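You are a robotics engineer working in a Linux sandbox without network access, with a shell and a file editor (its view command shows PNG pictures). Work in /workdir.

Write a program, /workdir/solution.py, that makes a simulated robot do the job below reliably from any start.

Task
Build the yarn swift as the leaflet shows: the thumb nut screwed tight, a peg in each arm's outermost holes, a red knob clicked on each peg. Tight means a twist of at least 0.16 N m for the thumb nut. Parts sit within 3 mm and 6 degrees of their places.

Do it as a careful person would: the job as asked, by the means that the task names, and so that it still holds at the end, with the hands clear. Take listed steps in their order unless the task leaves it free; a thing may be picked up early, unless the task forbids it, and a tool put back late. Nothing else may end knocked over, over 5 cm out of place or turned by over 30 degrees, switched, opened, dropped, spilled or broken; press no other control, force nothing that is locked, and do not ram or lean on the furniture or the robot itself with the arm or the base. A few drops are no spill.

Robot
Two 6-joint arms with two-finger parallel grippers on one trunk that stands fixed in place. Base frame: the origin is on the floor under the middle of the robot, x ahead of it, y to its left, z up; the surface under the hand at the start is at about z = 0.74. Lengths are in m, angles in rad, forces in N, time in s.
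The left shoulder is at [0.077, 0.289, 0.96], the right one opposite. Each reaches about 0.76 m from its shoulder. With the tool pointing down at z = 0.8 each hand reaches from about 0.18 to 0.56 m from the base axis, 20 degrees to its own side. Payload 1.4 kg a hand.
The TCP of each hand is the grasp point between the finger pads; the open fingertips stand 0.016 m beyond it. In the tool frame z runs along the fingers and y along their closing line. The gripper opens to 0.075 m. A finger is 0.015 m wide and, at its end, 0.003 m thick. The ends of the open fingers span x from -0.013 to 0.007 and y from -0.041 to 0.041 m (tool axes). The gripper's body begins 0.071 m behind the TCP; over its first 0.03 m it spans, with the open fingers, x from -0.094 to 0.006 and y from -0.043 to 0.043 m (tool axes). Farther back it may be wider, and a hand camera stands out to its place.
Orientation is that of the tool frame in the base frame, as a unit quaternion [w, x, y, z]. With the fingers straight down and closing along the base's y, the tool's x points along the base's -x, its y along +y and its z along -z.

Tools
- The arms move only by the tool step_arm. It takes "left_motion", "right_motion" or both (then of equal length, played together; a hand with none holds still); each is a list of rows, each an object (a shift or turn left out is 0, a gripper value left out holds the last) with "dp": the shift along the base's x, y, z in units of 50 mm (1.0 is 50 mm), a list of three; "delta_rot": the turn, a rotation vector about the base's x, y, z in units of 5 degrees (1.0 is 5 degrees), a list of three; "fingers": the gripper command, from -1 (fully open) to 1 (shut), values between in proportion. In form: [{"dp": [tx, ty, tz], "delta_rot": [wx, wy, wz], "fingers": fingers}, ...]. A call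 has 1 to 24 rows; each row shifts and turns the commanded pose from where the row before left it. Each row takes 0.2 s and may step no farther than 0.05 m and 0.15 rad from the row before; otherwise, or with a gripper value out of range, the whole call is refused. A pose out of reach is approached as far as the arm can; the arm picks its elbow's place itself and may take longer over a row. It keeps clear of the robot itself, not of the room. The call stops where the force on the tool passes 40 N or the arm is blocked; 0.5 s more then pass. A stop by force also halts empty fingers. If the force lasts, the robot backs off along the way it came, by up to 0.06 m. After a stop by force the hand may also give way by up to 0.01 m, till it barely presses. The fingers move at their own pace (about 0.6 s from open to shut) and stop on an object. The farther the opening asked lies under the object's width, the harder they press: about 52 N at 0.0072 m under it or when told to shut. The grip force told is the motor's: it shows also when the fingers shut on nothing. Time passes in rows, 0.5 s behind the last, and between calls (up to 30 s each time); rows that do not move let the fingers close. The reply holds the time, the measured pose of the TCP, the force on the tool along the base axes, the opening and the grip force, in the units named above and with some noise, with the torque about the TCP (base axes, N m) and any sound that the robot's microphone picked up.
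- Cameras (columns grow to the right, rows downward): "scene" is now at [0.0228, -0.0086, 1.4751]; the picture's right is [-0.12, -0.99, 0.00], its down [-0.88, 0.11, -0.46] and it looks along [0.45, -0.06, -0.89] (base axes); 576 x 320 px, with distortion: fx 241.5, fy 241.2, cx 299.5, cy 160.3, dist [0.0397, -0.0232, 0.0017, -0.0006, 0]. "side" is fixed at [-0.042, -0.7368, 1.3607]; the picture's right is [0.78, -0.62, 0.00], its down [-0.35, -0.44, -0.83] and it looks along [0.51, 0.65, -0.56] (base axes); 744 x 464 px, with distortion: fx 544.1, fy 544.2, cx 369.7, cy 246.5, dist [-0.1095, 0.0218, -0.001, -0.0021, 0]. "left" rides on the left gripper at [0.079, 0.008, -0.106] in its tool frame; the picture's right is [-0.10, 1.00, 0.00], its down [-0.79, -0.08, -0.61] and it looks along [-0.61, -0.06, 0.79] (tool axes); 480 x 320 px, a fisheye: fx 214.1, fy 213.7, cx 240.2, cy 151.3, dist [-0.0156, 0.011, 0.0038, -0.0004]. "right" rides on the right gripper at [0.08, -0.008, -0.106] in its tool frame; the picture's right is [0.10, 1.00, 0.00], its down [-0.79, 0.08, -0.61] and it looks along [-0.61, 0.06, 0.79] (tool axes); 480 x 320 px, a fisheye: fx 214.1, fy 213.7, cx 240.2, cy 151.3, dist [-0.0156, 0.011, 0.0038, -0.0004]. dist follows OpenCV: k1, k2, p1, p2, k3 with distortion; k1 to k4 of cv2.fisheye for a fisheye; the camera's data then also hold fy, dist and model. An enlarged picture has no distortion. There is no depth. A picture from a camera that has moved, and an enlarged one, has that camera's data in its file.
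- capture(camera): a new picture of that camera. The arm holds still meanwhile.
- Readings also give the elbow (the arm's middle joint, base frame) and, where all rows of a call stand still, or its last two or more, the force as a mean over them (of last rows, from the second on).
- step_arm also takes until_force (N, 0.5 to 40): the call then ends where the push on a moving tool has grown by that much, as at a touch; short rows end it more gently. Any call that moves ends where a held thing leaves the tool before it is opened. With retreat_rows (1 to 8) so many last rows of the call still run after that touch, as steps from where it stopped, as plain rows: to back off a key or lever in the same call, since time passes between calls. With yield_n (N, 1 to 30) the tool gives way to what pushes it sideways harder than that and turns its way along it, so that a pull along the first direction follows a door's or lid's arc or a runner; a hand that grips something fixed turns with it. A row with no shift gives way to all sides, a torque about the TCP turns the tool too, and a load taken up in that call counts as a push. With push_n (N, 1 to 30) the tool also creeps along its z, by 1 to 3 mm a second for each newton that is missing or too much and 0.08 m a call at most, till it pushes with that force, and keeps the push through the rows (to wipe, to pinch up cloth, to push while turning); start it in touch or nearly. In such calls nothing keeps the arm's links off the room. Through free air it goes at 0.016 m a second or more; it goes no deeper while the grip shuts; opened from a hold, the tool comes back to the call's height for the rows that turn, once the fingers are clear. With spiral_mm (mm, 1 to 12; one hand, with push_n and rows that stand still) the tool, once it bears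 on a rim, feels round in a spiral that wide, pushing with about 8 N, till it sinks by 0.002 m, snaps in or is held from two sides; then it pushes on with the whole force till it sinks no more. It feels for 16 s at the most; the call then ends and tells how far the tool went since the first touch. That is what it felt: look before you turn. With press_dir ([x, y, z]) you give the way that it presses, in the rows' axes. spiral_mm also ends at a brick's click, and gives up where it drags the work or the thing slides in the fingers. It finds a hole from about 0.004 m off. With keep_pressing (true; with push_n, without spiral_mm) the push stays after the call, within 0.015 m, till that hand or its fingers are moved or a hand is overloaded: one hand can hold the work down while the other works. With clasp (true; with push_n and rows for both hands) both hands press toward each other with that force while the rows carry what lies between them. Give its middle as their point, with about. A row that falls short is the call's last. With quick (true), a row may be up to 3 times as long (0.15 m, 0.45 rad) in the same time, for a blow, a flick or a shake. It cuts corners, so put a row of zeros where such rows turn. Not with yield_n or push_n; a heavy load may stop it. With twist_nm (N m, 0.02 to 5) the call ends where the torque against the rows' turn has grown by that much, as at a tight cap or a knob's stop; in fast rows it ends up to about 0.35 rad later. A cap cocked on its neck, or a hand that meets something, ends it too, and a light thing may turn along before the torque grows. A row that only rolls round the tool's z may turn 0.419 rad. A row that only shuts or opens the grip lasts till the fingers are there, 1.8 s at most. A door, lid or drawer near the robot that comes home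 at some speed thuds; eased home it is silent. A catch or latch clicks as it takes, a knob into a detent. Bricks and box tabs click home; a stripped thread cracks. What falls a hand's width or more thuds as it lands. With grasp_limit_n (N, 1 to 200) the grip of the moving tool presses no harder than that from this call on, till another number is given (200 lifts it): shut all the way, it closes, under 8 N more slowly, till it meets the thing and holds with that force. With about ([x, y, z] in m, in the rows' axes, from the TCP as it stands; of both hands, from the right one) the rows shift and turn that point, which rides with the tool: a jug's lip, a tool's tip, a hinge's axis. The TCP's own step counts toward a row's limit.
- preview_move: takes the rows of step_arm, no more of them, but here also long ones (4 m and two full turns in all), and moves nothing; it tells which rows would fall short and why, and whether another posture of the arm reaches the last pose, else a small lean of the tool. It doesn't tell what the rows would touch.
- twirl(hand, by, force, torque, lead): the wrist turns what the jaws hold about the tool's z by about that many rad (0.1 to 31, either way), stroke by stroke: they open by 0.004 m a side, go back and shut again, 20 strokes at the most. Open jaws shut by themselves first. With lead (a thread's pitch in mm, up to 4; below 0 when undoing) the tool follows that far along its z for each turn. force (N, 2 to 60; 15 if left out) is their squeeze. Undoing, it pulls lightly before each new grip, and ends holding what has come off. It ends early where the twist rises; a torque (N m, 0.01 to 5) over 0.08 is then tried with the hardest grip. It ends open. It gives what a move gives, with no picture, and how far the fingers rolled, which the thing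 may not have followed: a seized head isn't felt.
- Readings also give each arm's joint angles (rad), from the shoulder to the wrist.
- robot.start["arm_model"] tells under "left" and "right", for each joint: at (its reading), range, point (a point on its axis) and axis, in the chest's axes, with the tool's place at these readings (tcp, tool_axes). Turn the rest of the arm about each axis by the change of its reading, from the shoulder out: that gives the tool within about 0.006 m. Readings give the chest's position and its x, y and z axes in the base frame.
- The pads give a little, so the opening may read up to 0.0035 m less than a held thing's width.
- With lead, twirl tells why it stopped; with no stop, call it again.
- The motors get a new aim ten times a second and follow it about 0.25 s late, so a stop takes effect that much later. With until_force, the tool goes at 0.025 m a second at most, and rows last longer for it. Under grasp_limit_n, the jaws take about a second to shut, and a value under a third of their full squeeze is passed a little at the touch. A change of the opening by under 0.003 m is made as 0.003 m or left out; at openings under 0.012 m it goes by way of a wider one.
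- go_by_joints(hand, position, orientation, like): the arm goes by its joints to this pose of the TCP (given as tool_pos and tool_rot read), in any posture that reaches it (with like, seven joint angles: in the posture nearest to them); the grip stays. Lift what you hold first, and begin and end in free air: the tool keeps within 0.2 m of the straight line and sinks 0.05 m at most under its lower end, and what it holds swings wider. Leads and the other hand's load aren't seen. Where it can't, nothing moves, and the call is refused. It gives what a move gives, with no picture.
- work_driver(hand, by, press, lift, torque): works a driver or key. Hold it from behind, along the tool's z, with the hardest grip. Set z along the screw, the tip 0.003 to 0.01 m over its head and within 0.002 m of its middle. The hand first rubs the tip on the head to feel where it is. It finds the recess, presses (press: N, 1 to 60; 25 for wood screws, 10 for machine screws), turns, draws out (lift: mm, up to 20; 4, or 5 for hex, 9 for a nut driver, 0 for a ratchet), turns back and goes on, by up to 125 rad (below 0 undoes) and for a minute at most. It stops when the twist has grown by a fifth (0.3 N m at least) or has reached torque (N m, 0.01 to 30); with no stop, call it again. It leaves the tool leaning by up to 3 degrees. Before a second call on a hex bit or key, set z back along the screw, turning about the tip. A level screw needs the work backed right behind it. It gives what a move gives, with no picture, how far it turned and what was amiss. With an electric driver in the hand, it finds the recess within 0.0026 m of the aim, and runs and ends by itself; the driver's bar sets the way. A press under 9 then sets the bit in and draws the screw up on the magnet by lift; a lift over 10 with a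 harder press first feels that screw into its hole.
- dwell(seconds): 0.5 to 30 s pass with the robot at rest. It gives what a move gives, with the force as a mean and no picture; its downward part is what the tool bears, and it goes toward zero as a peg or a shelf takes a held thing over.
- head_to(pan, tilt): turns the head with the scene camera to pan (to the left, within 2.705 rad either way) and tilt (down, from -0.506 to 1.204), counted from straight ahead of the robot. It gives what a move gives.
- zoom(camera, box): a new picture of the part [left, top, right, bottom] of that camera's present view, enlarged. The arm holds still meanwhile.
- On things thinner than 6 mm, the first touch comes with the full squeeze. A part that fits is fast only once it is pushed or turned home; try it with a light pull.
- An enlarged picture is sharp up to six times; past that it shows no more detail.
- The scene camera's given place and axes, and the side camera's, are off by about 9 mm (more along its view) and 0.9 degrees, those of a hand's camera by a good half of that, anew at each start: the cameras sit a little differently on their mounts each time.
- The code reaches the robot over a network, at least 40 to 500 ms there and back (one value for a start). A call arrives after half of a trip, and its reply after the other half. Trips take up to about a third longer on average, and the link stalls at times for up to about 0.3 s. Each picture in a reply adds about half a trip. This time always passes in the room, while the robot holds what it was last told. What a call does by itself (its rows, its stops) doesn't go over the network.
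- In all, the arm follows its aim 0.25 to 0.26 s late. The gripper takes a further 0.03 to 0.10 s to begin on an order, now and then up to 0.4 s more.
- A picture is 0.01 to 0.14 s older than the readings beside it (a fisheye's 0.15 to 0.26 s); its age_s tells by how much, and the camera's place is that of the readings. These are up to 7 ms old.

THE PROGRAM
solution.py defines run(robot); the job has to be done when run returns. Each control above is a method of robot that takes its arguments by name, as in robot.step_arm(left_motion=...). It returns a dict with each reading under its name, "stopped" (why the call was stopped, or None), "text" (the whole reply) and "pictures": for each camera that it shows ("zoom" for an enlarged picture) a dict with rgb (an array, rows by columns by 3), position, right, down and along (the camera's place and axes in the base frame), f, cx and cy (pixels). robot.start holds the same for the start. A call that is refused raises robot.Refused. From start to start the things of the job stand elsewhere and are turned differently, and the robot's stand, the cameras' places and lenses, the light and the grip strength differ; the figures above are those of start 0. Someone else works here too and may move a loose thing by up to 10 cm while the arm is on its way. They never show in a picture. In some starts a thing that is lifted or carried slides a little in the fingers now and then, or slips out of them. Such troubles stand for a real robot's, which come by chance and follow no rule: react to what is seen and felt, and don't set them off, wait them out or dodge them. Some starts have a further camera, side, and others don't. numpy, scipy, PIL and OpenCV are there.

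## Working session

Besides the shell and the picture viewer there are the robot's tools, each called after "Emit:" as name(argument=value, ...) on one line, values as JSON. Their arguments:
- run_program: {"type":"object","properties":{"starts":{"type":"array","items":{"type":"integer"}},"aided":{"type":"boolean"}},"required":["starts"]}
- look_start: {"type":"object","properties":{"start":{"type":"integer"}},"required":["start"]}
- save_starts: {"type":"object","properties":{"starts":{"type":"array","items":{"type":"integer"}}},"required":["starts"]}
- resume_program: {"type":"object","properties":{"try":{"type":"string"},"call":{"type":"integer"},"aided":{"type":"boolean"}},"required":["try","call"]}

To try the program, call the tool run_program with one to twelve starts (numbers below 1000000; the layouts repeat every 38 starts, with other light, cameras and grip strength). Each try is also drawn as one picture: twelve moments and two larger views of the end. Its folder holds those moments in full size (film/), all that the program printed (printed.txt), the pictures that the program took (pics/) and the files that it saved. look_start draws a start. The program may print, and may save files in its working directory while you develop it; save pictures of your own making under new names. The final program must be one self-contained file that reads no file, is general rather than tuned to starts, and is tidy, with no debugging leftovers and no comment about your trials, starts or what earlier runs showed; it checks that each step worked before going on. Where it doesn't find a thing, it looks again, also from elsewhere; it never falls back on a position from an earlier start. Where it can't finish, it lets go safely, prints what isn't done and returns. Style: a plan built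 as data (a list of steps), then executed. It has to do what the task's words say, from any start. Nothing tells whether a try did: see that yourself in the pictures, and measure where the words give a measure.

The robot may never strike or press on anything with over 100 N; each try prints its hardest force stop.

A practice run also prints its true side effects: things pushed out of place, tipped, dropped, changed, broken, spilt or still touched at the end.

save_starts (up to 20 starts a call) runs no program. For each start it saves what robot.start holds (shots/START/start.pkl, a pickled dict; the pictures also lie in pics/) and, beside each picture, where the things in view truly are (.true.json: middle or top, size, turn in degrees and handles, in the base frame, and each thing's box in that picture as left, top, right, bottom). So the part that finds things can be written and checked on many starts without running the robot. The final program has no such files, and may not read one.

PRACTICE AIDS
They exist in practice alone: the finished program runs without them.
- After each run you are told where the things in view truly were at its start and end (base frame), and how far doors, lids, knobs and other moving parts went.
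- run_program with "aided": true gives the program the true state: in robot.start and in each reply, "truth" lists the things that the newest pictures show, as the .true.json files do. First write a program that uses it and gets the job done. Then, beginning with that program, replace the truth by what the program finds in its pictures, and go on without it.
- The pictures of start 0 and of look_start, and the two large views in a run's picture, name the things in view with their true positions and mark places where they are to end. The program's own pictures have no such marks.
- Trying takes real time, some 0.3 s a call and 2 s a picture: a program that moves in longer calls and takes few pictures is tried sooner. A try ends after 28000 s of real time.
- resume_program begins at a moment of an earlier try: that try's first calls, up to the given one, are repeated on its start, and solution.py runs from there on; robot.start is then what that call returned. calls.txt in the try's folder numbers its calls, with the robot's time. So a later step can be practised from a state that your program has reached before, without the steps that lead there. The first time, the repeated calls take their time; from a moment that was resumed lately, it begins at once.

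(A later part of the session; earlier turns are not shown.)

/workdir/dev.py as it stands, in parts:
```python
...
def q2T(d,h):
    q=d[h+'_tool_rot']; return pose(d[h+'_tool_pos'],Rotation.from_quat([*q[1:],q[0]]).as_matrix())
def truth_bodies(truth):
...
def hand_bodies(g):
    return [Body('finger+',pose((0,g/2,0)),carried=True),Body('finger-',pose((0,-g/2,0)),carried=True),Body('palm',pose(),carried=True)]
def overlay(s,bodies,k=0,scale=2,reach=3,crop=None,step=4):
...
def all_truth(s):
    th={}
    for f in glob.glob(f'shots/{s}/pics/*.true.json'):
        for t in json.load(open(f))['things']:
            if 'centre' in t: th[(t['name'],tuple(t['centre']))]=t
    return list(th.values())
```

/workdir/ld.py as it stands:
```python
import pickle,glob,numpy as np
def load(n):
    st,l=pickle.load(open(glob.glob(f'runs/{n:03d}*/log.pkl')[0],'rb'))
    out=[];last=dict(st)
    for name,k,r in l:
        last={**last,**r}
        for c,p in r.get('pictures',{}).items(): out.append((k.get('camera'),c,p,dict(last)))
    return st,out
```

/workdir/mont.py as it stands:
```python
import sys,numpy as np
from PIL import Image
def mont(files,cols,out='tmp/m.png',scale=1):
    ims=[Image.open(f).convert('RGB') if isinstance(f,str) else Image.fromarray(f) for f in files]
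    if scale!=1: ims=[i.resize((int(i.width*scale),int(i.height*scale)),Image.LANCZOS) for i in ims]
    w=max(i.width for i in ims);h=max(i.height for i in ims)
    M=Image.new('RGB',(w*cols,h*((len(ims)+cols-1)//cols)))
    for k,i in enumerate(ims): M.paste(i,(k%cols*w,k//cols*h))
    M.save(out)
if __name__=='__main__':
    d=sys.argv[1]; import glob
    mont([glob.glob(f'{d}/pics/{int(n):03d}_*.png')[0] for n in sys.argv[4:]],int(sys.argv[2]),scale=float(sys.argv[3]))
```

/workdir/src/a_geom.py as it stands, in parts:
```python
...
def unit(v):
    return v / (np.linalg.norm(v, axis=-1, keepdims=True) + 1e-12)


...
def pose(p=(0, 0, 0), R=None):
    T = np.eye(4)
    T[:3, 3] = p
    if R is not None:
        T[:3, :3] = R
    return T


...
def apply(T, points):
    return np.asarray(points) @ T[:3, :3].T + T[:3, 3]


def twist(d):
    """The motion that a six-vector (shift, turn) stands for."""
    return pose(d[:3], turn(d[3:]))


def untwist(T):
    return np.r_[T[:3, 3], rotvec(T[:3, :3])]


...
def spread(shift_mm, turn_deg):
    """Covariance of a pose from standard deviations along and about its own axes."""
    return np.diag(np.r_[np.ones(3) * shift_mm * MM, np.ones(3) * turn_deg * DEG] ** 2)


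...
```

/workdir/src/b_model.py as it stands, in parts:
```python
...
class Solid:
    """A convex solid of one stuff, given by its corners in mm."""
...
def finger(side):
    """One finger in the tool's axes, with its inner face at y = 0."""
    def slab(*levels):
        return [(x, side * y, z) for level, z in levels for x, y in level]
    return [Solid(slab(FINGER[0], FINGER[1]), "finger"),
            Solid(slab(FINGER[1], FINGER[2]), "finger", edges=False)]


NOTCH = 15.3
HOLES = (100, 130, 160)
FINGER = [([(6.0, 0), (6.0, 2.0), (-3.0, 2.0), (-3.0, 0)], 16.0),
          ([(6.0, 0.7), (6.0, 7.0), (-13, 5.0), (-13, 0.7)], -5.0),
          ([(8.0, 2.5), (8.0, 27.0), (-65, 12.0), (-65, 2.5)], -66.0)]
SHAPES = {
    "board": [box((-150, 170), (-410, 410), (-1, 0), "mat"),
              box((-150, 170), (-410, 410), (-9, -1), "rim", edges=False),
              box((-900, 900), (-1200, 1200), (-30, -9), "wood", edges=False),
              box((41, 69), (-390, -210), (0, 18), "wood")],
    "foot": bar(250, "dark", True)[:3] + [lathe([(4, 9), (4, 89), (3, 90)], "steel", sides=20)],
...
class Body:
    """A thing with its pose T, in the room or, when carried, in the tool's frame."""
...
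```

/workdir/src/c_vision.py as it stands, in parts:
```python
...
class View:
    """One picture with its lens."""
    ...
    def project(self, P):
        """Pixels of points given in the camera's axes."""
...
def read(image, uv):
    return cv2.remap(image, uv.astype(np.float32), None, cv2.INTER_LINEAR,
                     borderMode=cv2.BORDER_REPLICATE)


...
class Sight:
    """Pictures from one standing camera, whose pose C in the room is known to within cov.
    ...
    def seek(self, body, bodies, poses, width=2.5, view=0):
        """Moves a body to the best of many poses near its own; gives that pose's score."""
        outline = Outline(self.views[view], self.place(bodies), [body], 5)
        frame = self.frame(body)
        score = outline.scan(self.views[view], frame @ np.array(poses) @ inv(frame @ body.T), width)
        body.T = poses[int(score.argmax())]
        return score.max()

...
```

View /workdir/tmp/m1.png

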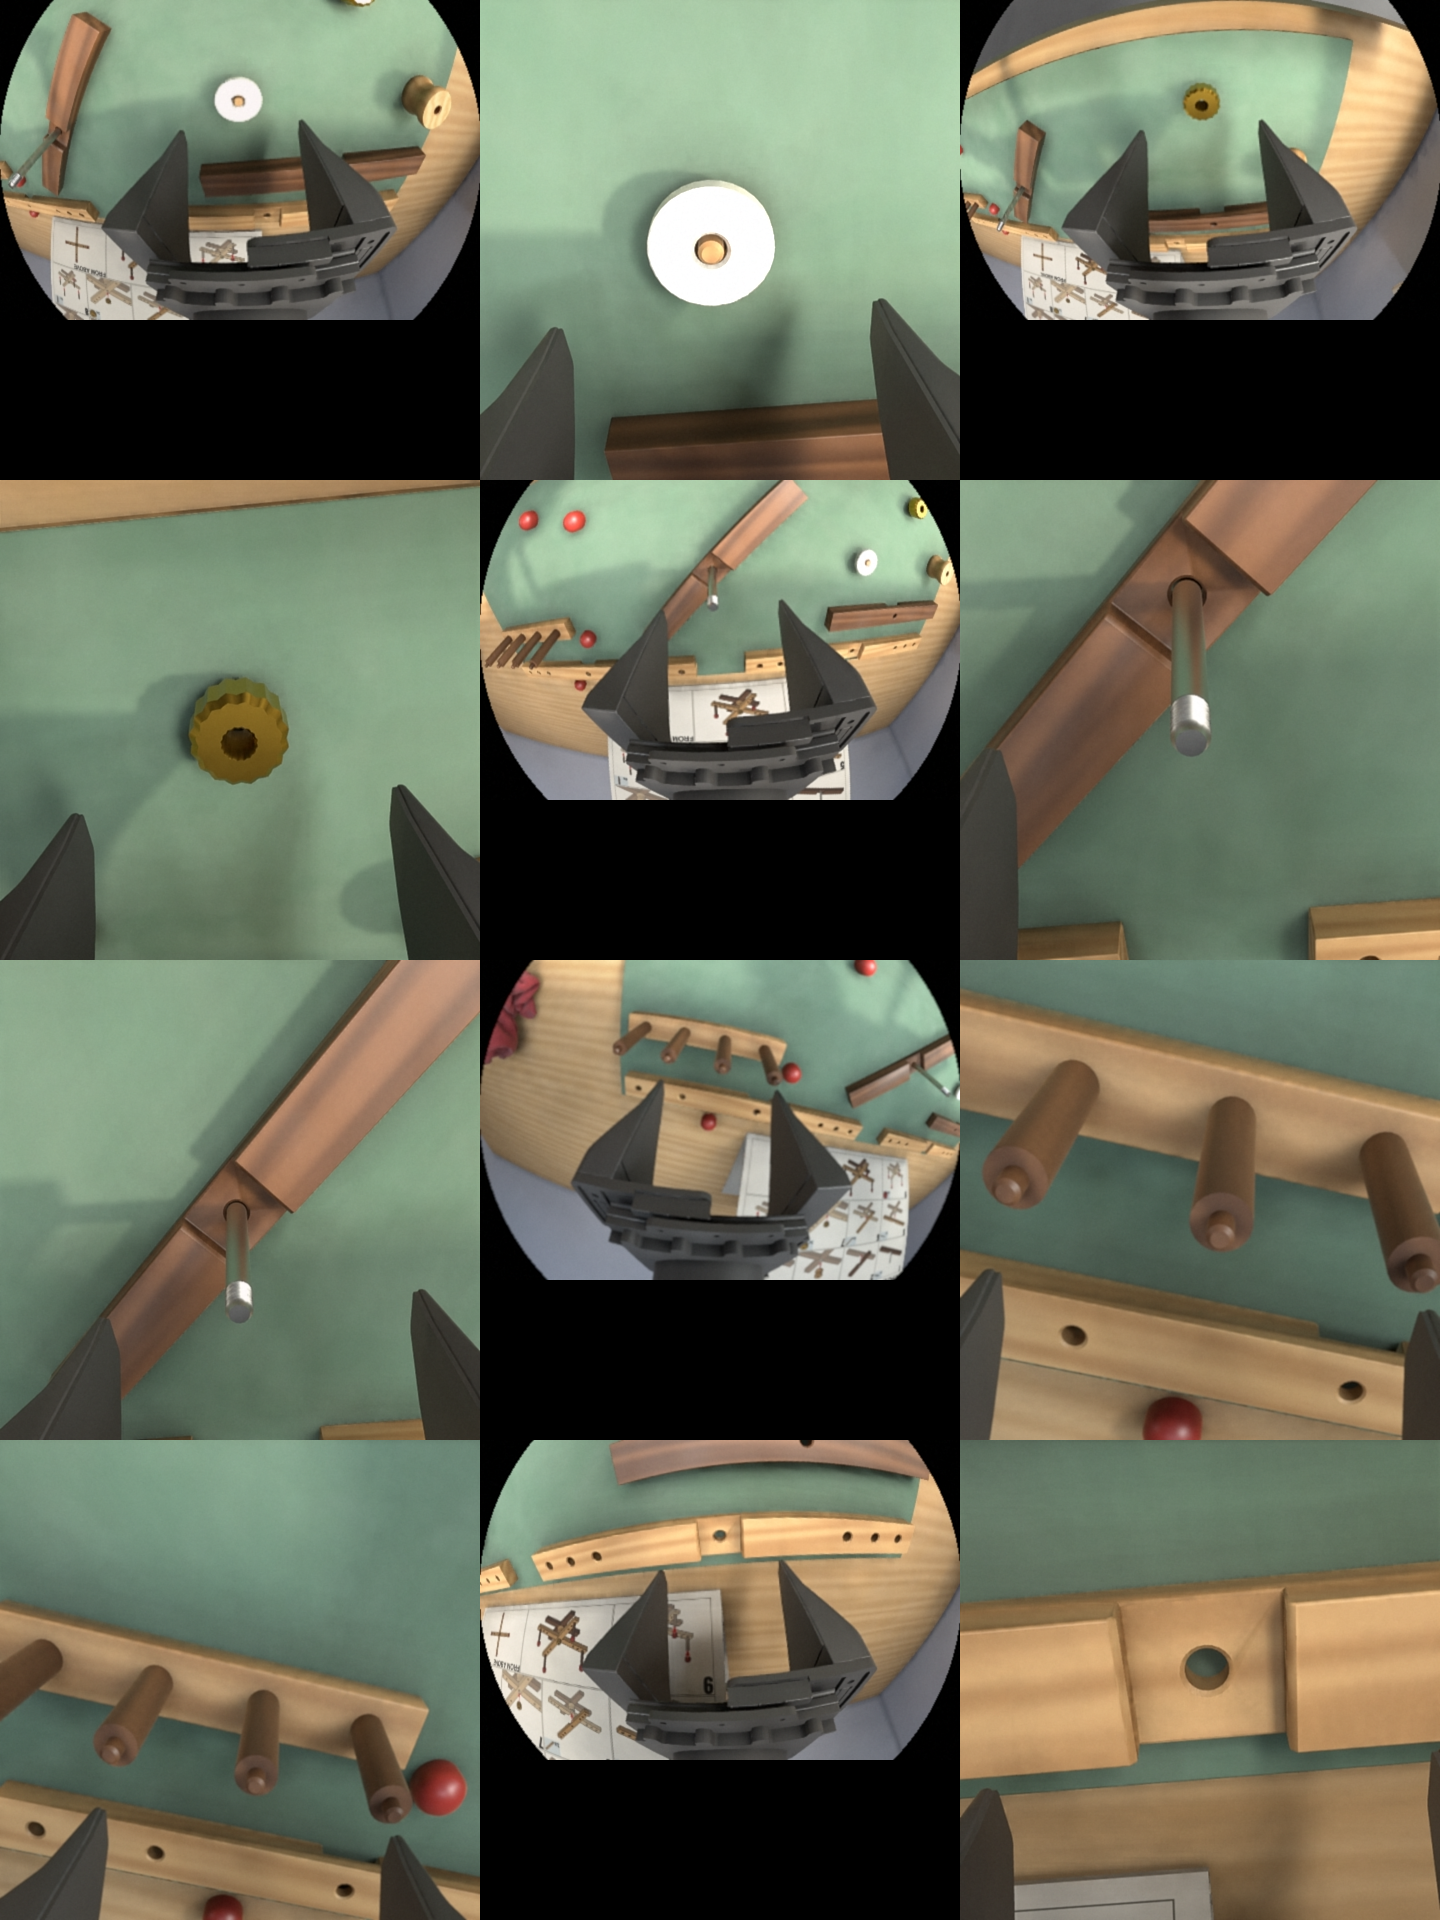

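View /workdir/tmp/m2.png

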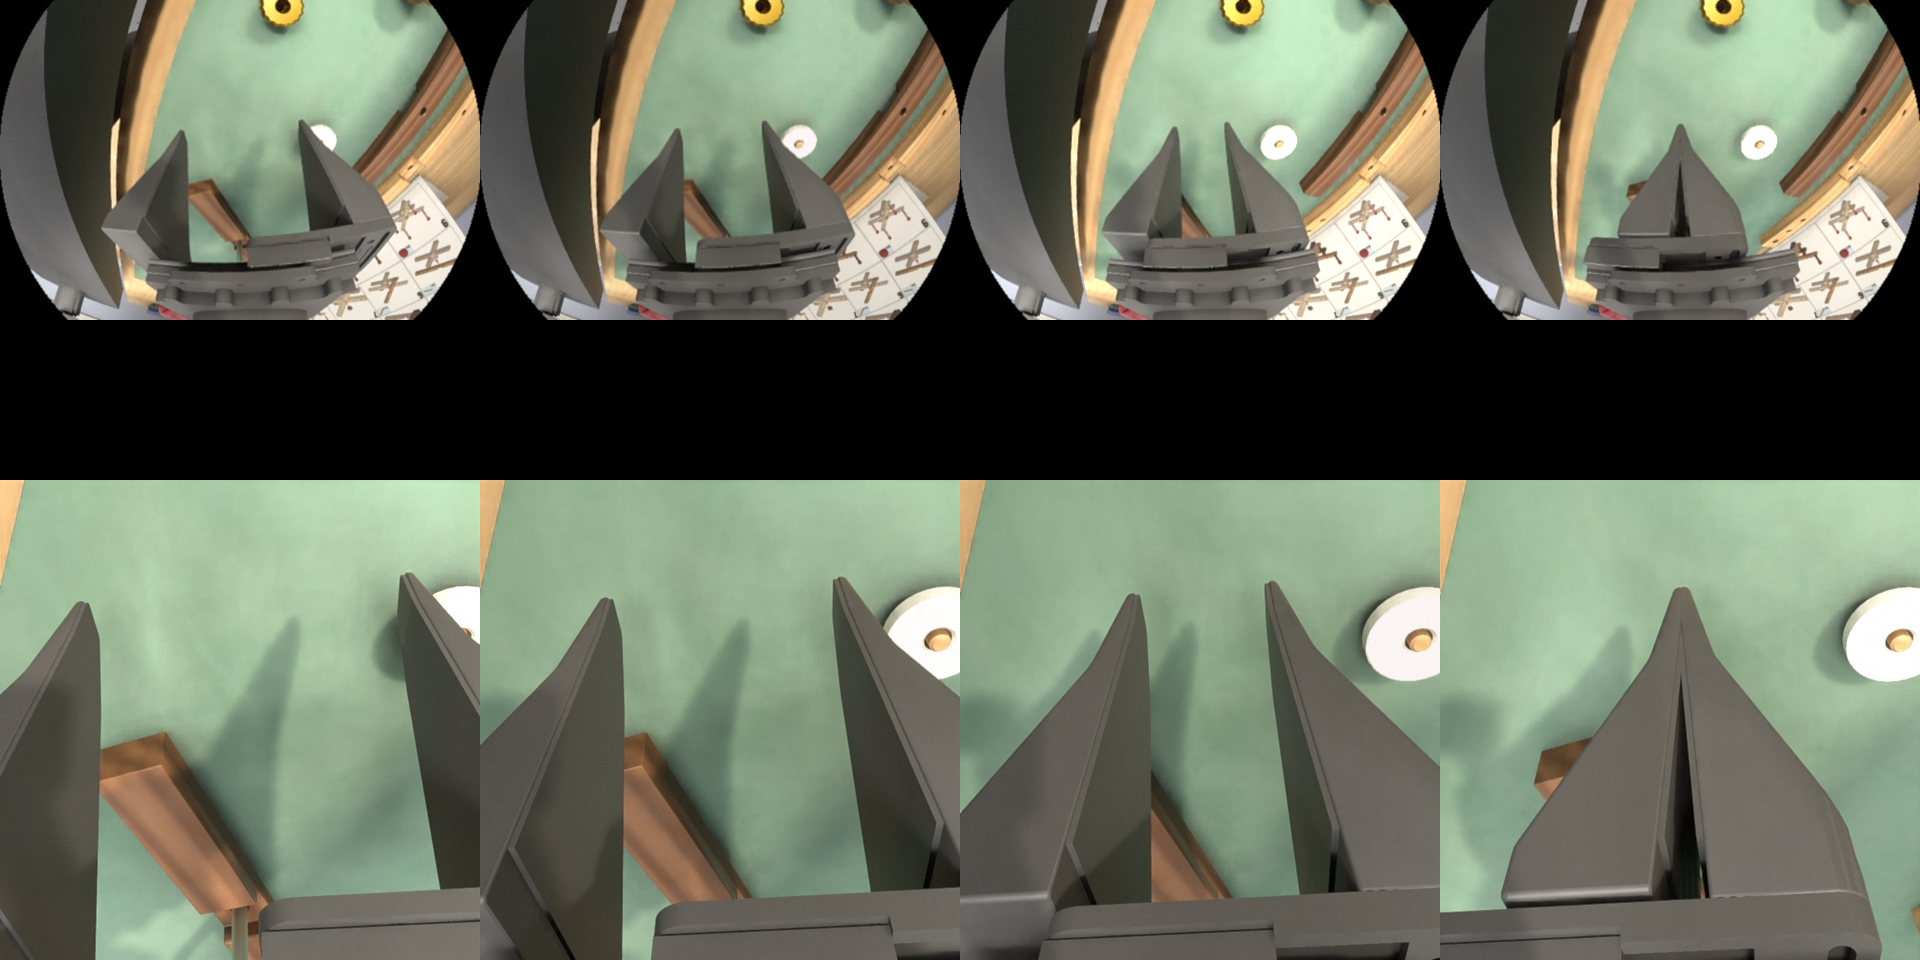

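```bash
cd /workdir && cat > t4.py <<'EOF'
from dev import *
from scipy.optimize import least_squares
st,o=load(10)
data=[]
for k in (1,3,5,7):
    c,_,p,d=o[k]; v=View(p); T=q2T(d,'left'); mount=inv(T)@v.T
    f=v.features; lum=v.smooth.mean(-1)
    grey=(np.abs(f[...,0]-0.01)<0.09)&(np.abs(f[...,1]+0.04)<0.10)&(lum<125)
    dark=cv2.morphologyEx(grey.astype(np.uint8),cv2.MORPH_OPEN,np.ones((3,3)))
    dark=cv2.morphologyEx(dark,cv2.MORPH_CLOSE,np.ones((3,3)))
    cs=cv2.findContours(dark,cv2.RETR_LIST,cv2.CHAIN_APPROX_NONE)[0]
    pts=np.vstack([c[:,0] for c in cs if len(c)>200]).astype(float)
    g=cv2.GaussianBlur(dark.astype(np.float32),(0,0),2); gy,gx=np.gradient(-g); i=pts.astype(int); n=unit(np.c_[gx[i[:,1],i[:,0]],gy[i[:,1],i[:,0]]])
    s=np.arange(-3,3.1,.5)
    for _ in range(2):
        prof=read(lum,pts[:,None]+s[:,None]*n[:,None]); sh=(prof-prof[:,:1])/(prof[:,-1:]-prof[:,:1]+1e-6)
        pts=pts+n*np.clip(6.5*(0.5-np.clip(sh,0,1).mean(1)),-1.5,1.5)[:,None]
    out=read(f,(pts+4*n)[:,None])[:,0]
    ok=(out[:,0]<-0.1)&(pts[:,1]<385)&(pts[:,0]>6)&(pts[:,0]<474)&(prof[:,-1]-prof[:,0]>30)
    data.append((v,mount,d['left_opening'],pts[ok][::2])); print(ok.sum(),d['left_opening'])
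def shape(a):
    return [([(6.0,a[0]),(6.0,a[1]),(a[2],a[1]),(a[2],a[0])],16.0),
            ([(a[10],a[3]),(a[10],a[4]),(a[5],a[4]*0.7),(a[5],a[3])],a[6]),
            ([(a[11],a[7]),(a[11],a[8]),(a[9],12.0),(a[9],a[7])],-62.0)]
def sd(poly,P):
    h=ConvexHull(poly); return (P@h.equations[:,:2].T+h.equations[:,2]).max(1)
def polys(a,v,mount,g):
    F=shape(a[6:]); M=inv(twist(np.r_[a[:3]*MM,a[3:6]*DEG])@mount)
    return [v.project(apply(M,np.array([(x,side*(y+g*500),z) for lv,z in F[i:i+2] for x,y in lv])*MM)) for side in(1,-1) for i in (0,1)]
def res(a):
    r=[np.min([sd(p,P) for p in polys(a,v,mount,g)],0) for v,mount,g,P in data]
    return np.r_[np.concatenate(r),a[3:6]/0.5,(a[6:]-a0[6:])*W]
a0=np.array([-4,-1,4,0,0,0, 0,1.6,-3,0.7,5.5,-13,-5,3,24,-55.,6,7])
W=np.r_[[.3]*10,1,1]
a=a0.copy()
for fs in (8,3,1,0.6):
    r=least_squares(res,a,loss='cauchy',f_scale=fs); a=r.x; print(a,np.median(np.abs(r.fun)))
print(shape(np.round(a[6:],2).tolist()))
ims=[]
for v,mount,g,P in data:
    im=cv2.resize(v.rgb.astype(np.uint8),None,fx=2,fy=2)
    for p in polys(a,v,mount,g):
        cv2.polylines(im,[((p[ConvexHull(p).vertices]+.5)*2-.5).round().astype(np.int32)],True,(255,0,0),1)
    for u,w in (P*2+.5).round().astype(int): im[w,u]=(0,0,255)
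    ims.append(im[150:900])
mont(ims,2)
EOF
python3 t4.py
```

```text
563 0.075
638 0.053
619 0.0301
487 0.0
[ -5.71  -0.86   6.    -0.46   2.57  -0.17  -0.02   2.38  -7.13   0.94   6.52 -35.33 -14.76   2.66  21.46 -70.68   7.13  11.53] 0.5652103126563759
[ -5.77  -0.85   6.    -0.48   3.93  -0.18   0.01   2.56  -7.35   0.98   6.43 -36.71 -15.14   3.36  21.62 -77.27   6.69   9.53] 0.5197700485304253
[ -5.69  -0.83   5.82  -0.48   5.46  -0.2    0.09   2.98  -7.75   1.08   6.22 -38.21 -15.51   4.12  21.95 -84.99   6.34   7.21] 0.39235707297132194
[ -5.67  -0.82   5.72  -0.46   5.53  -0.2    0.11   3.    -8.17   1.12   6.3  -38.7  -16.08   4.4   22.04 -87.29   6.37   7.1 ] 0.33645576796781995
[([(6.0, 0.11), (6.0, 3.0), (-8.17, 3.0), (-8.17, 0.11)], 16.0), ([(6.37, 1.12), (6.37, 6.3), (-38.7, 4.409999999999999), (-38.7, 1.12)], -16.08), ([(7.1, 4.4), (7.1, 22.04), (-87.29, 12.0), (-87.29, 4.4)], -62.0)]
```

View /workdir/tmp/m.png

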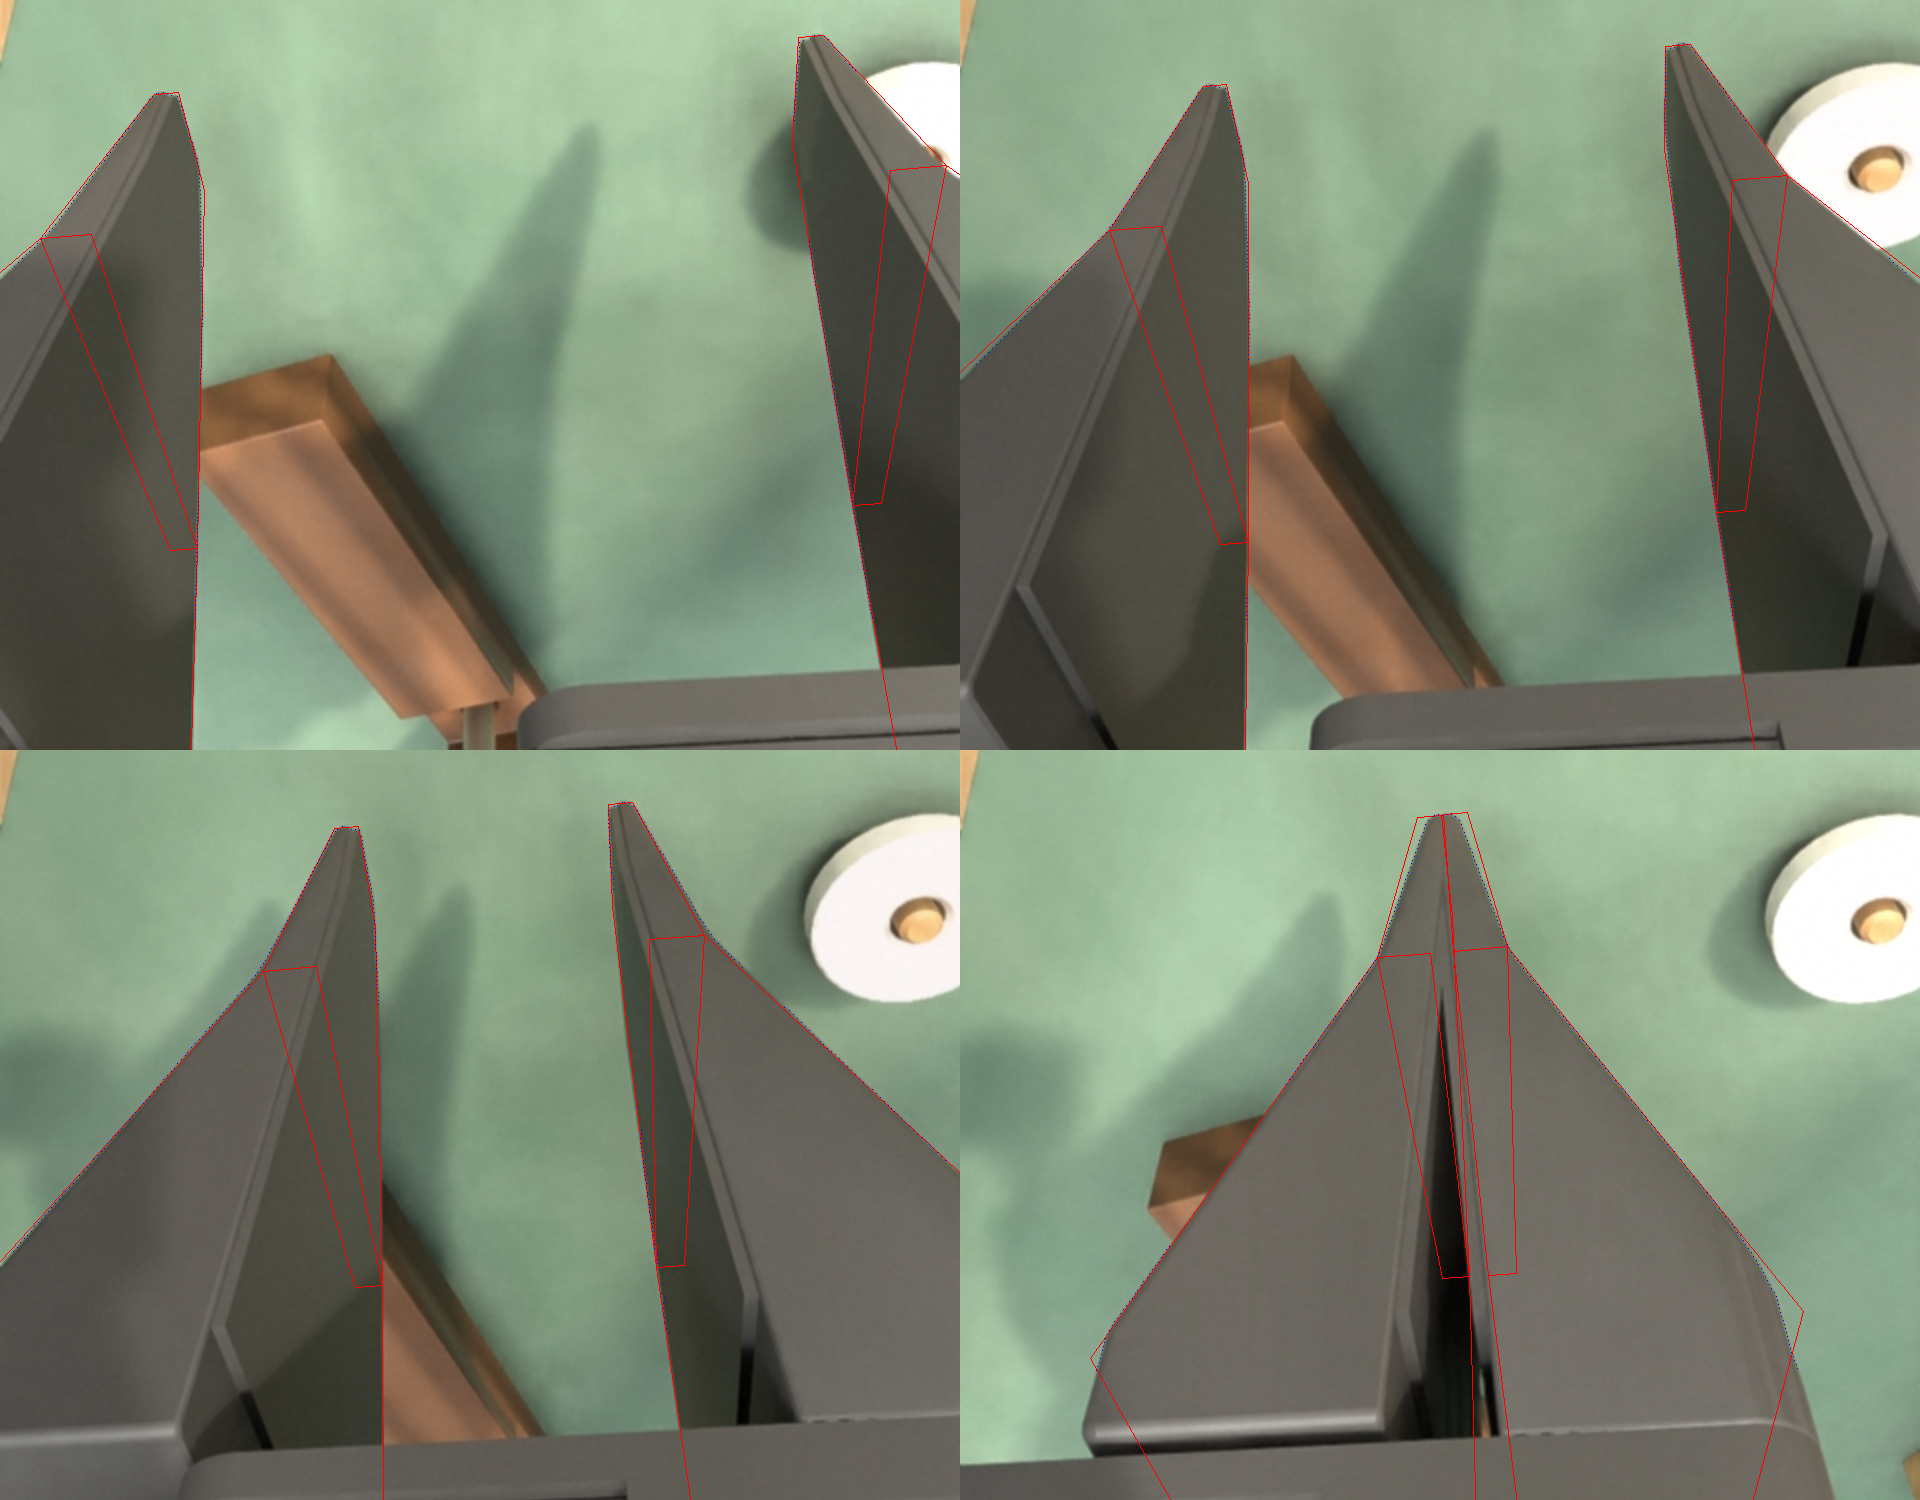

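```bash
cd /workdir && python3 - <<'EOF'
import re
s=open('t4.py').read()
s=s.replace("a[3:6]/0.5,","a[3:6]/np.array([.5,.005,.5]),").replace("W=np.r_[[.3]*10,1,1]","W=np.r_[[.1]*10,.01,.01,.01]").replace("-55.,6,7])","-55.,9,13,-2])")
s=s.replace("F=shape(a[6:]); M=","g=g if g>0.001 else a[-1]*MM; F=shape(a[6:]); M=")
open('t4.py','w').write(s)
EOF
python3 t4.py
```

```text
563 0.075
638 0.053
619 0.0301
487 0.0
[ -4.3   -0.77   3.93  -0.33   0.    -0.1    0.36   2.88  -6.44   0.84   7.33 -29.88 -14.14   4.03  23.18 -71.31   7.82  13.48  -1.41] 0.4789026827694727
[ -4.42  -0.77   4.14  -0.31   0.    -0.09   0.32   2.87  -6.51   0.88   7.36 -30.13 -13.82   3.67  23.78 -69.6    7.65  12.73  -1.54] 0.4527073185298036
[ -5.29  -0.8    5.91  -0.05  -0.    -0.06  -0.06   2.74  -6.54   0.95   7.63 -30.87 -11.36   4.15  27.51 -73.6    6.28   8.15  -2.12] 0.23023253923707898
[ -5.25  -0.8    5.83  -0.06  -0.    -0.07  -0.04   2.75  -6.74   0.95   7.63 -30.78 -11.5    4.08  27.56 -73.62   6.35   8.09  -2.14] 0.2069131040055936
[([(6.0, -0.04), (6.0, 2.75), (-6.74, 2.75), (-6.74, -0.04)], 16.0), ([(6.35, 0.95), (6.35, 7.63), (-30.78, 5.340999999999999), (-30.78, 0.95)], -11.5), ([(8.09, 4.08), (8.09, 27.56), (-73.62, 12.0), (-73.62, 4.08)], -62.0)]
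```

```bash
cd /workdir && python3 - <<'EOF'
s=open('src/b_model.py').read()
a=s.index("FINGER = ["); b=s.index("SHAPES = {")
s=s[:a]+'''FINGER = [([(6.0, 0), (6.0, 2.7), (-6.7, 2.7), (-6.7, 0)], 16.0),
          ([(6.3, 0.95), (6.3, 7.6), (-30.8, 5.3), (-30.8, 0.95)], -11.5),
          ([(8.0, 4.1), (8.0, 27.5), (-73.6, 12.0), (-73.6, 4.1)], -62.0)]
'''+s[b:]
s=s.replace('''    return [Solid(slab(FINGER[0], FINGER[1]), "finger"),
            Solid(slab(FINGER[1], FINGER[2]), "finger", edges=False)]''','''    return [Solid(slab(*levels), "finger") for levels in zip(FINGER, FINGER[1:])]''')
s=s.replace("NOTCH = 15.3","NOTCH = 15.6")
open('src/b_model.py','w').write(s)
EOF
cat > t5.py <<'EOF'
from dev import *
out=[];ims=[]
for S in range(20):
    st=pickle.load(open(f'shots/{S}/start.pkl','rb'))
    for h in ('left','right'):
        v=View(st['pictures'][h]); T=q2T(st,h); mount=inv(T)@v.T
        B=truth_bodies(all_truth(S)); H=hand_bodies(st[h+'_opening'])
        s=Sight([v],v.T,spread(15,5),mount); s.aim(B+H,8*DEG); s.fit(B+H,reaches=(10,6,4),only=B)
        SHAPES['hand']=[Solid((so.corners+b.p)*1000,'finger') for b in H[:2] for so in b.solids]
        hand=Body('hand',pose(),spread(5,.5),True)
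        P=[pose((x,y,0)) for x in np.arange(-.014,.0141,.002) for y in np.arange(-.012,.0121,.002)]
        s.seek(hand,B+[hand,H[2]],P)
        q=s.fit(B+[hand,H[2]],[hand],reaches=(6,4,3,3,2),camera=False,only=[hand])
        out.append(untwist(hand.T)*np.r_[[1000]*3,[57.3]*3]); print(S,h,round(q,2),hand.seen,out[-1],np.sqrt(np.diag(hand.doubt))*np.r_[[1000]*3,[57]*3])
        if S<6: ims.append(overlay(s,B+[hand,H[2]],0,2,crop=(90,80,400,300)))
print(np.mean(out,0),np.std(out,0)); mont(ims,3)
EOF
python3 t5.py
```

```text
0 left 0.86 130 [-2.69 -0.31 -1.57 -0.05  0.17  0.16] [0.31 0.26 0.7  0.26 0.36 0.42]
0 right 0.83 130 [-0.25  6.92 -1.78  0.08  0.21 -0.06] [0.32 0.25 0.67 0.29 0.37 0.4 ]
1 left 0.78 152 [ 4.99 -4.25 -4.35  0.26  0.23 -0.1 ] [0.28 0.25 0.64 0.28 0.36 0.4 ]
1 right 0.73 146 [ 5.62 -3.56 -2.57  0.2   0.32 -0.18] [0.27 0.24 0.63 0.28 0.34 0.4 ]
2 left 0.83 144 [ 1.06  1.85  3.37  0.13  0.29 -0.1 ] [0.28 0.24 0.63 0.27 0.34 0.4 ]
2 right 0.82 131 [-5.78 -3.04  4.9   0.25  0.3  -0.15] [0.35 0.26 0.77 0.28 0.4  0.42]
3 left 0.54 149 [ 1.71  5.82 -1.64  0.13  0.12 -0.02] [0.83 0.56 1.97 0.41 0.4  0.43]
3 right 0.84 148 [ 0.88 -3.08  1.2   0.27  0.25 -0.14] [0.28 0.24 0.65 0.27 0.34 0.4 ]
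4 left 0.86 138 [-2.72 -3.16  2.85  0.17  0.28 -0.13] [0.31 0.25 0.66 0.27 0.37 0.4 ]
4 right 0.85 135 [-4.33 -1.32  1.27  0.26  0.05 -0.16] [0.3  0.23 0.63 0.26 0.32 0.39]
5 left 0.42 142 [ 5.52 -2.27 -4.83  0.23  0.26 -0.08] [0.65 0.52 1.48 0.44 0.43 0.46]
5 right 0.87 151 [ 4.58 10.1  -5.66 -0.18  0.33  0.03] [0.27 0.23 0.57 0.27 0.36 0.39]
6 left 0.78 130 [-0.97  0.17 -5.51  0.11  0.09 -0.05] [0.29 0.24 0.64 0.28 0.37 0.41]
6 right 0.7 142 [ 5.09 -1.   -8.7   0.08  0.01 -0.02] [0.29 0.25 0.62 0.28 0.34 0.39]
7 left 0.72 147 [ 5.57  0.54 -6.37  0.09  0.12 -0.08] [0.3  0.25 0.69 0.28 0.33 0.4 ]
7 right 0.67 140 [ 1.65 -1.75 -1.89 -0.32  0.28  0.16] [0.34 0.27 0.87 0.29 0.35 0.42]
8 left 0.83 143 [ 2.33  1.56 -5.05  0.36  0.33 -0.17] [0.33 0.28 0.74 0.28 0.38 0.42]
8 right 0.86 140 [-0.99  4.54  0.64 -0.35  0.19  0.19] [0.3  0.23 0.58 0.26 0.34 0.38]
9 left 0.8 147 [ 3.62 -7.74 -8.7   0.29  0.1  -0.06] [0.29 0.26 0.66 0.26 0.34 0.41]
9 right 0.82 131 [-0.5  -2.94 -4.32  0.35 -0.05 -0.09] [0.32 0.25 0.69 0.27 0.35 0.4 ]
10 left 0.91 136 [  6.23  -0.31 -13.92   0.37   0.19  -0.15] [0.25 0.23 0.58 0.27 0.34 0.4 ]
10 right 0.74 158 [ 6.52  4.39  0.8   0.01  0.35 -0.03] [0.28 0.27 0.67 0.29 0.36 0.41]
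11 left 0.76 146 [ 5.66  0.09 -5.04 -0.23  0.24  0.19] [0.29 0.25 0.63 0.28 0.34 0.4 ]
11 right 0.7 141 [ 0.36 -1.69 -3.29 -0.2   0.09  0.11] [0.38 0.27 0.91 0.28 0.34 0.42]
12 left 0.86 154 [ 3.86  0.36  1.02 -0.08  0.45  0.14] [0.27 0.25 0.59 0.28 0.34 0.39]
12 right 0.79 141 [-1.87 -3.01  1.08  0.07  0.23 -0.05] [0.32 0.27 0.7  0.28 0.38 0.41]
13 left 0.89 138 [ 2.1  -3.27 -3.52  0.2   0.04 -0.04] [0.27 0.24 0.61 0.27 0.34 0.4 ]
13 right 0.79 136 [-4.43  0.85  4.7  -0.1   0.24  0.05] [0.34 0.29 0.87 0.27 0.36 0.43]
14 left 0.58 139 [ 0.59 -0.53  0.64 -0.01 -0.02  0.05] [0.57 0.44 1.41 0.32 0.4  0.46]
14 right 0.51 130 [-8.85 -1.2   3.88  0.06  0.14 -0.03] [0.85 0.52 2.03 0.37 0.4  0.46]
15 left 0.83 160 [ 7.27  3.97 -8.27  0.36  0.13 -0.26] [0.24 0.25 0.52 0.26 0.31 0.4 ]
15 right 0.58 144 [ 1.21  8.12  1.32  0.15  0.16 -0.09] [0.42 0.28 1.18 0.31 0.4  0.44]
16 left 0.79 147 [ 1.65 -5.7   2.17  0.32  0.14 -0.13] [0.31 0.25 0.7  0.29 0.39 0.41]
16 right 0.87 157 [ 6.67 -3.19 -1.67  0.31  0.31 -0.2 ] [0.25 0.25 0.54 0.28 0.35 0.39]
17 left 0.8 153 [-6.72 -1.27 14.65  0.16  0.23 -0.09] [0.32 0.26 0.63 0.29 0.39 0.41]
17 right 0.81 150 [ 5.18  3.46 -3.15 -0.1   0.34  0.09] [0.26 0.23 0.58 0.28 0.35 0.4 ]
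18 left 0.56 136 [-2.16 -2.04 -0.48 -0.14  0.2   0.11] [0.37 0.26 0.9  0.31 0.41 0.42]
18 right 0.72 129 [-3.   -3.1  -5.8   0.15  0.16 -0.09] [0.35 0.24 0.72 0.26 0.33 0.41]
19 left 0.66 141 [-1.21 -4.98  5.91 -0.1   0.23  0.08] [0.36 0.28 0.88 0.3  0.4  0.43]
19 right 0.37 161 [ 8.63  5.4  -0.07 -0.12  0.21  0.03] [2.12 1.61 3.94 0.44 0.38 0.47]
[ 1.3  -0.16 -1.44  0.09  0.2  -0.03] [4.15 3.87 4.94 0.19 0.11 0.11]
```

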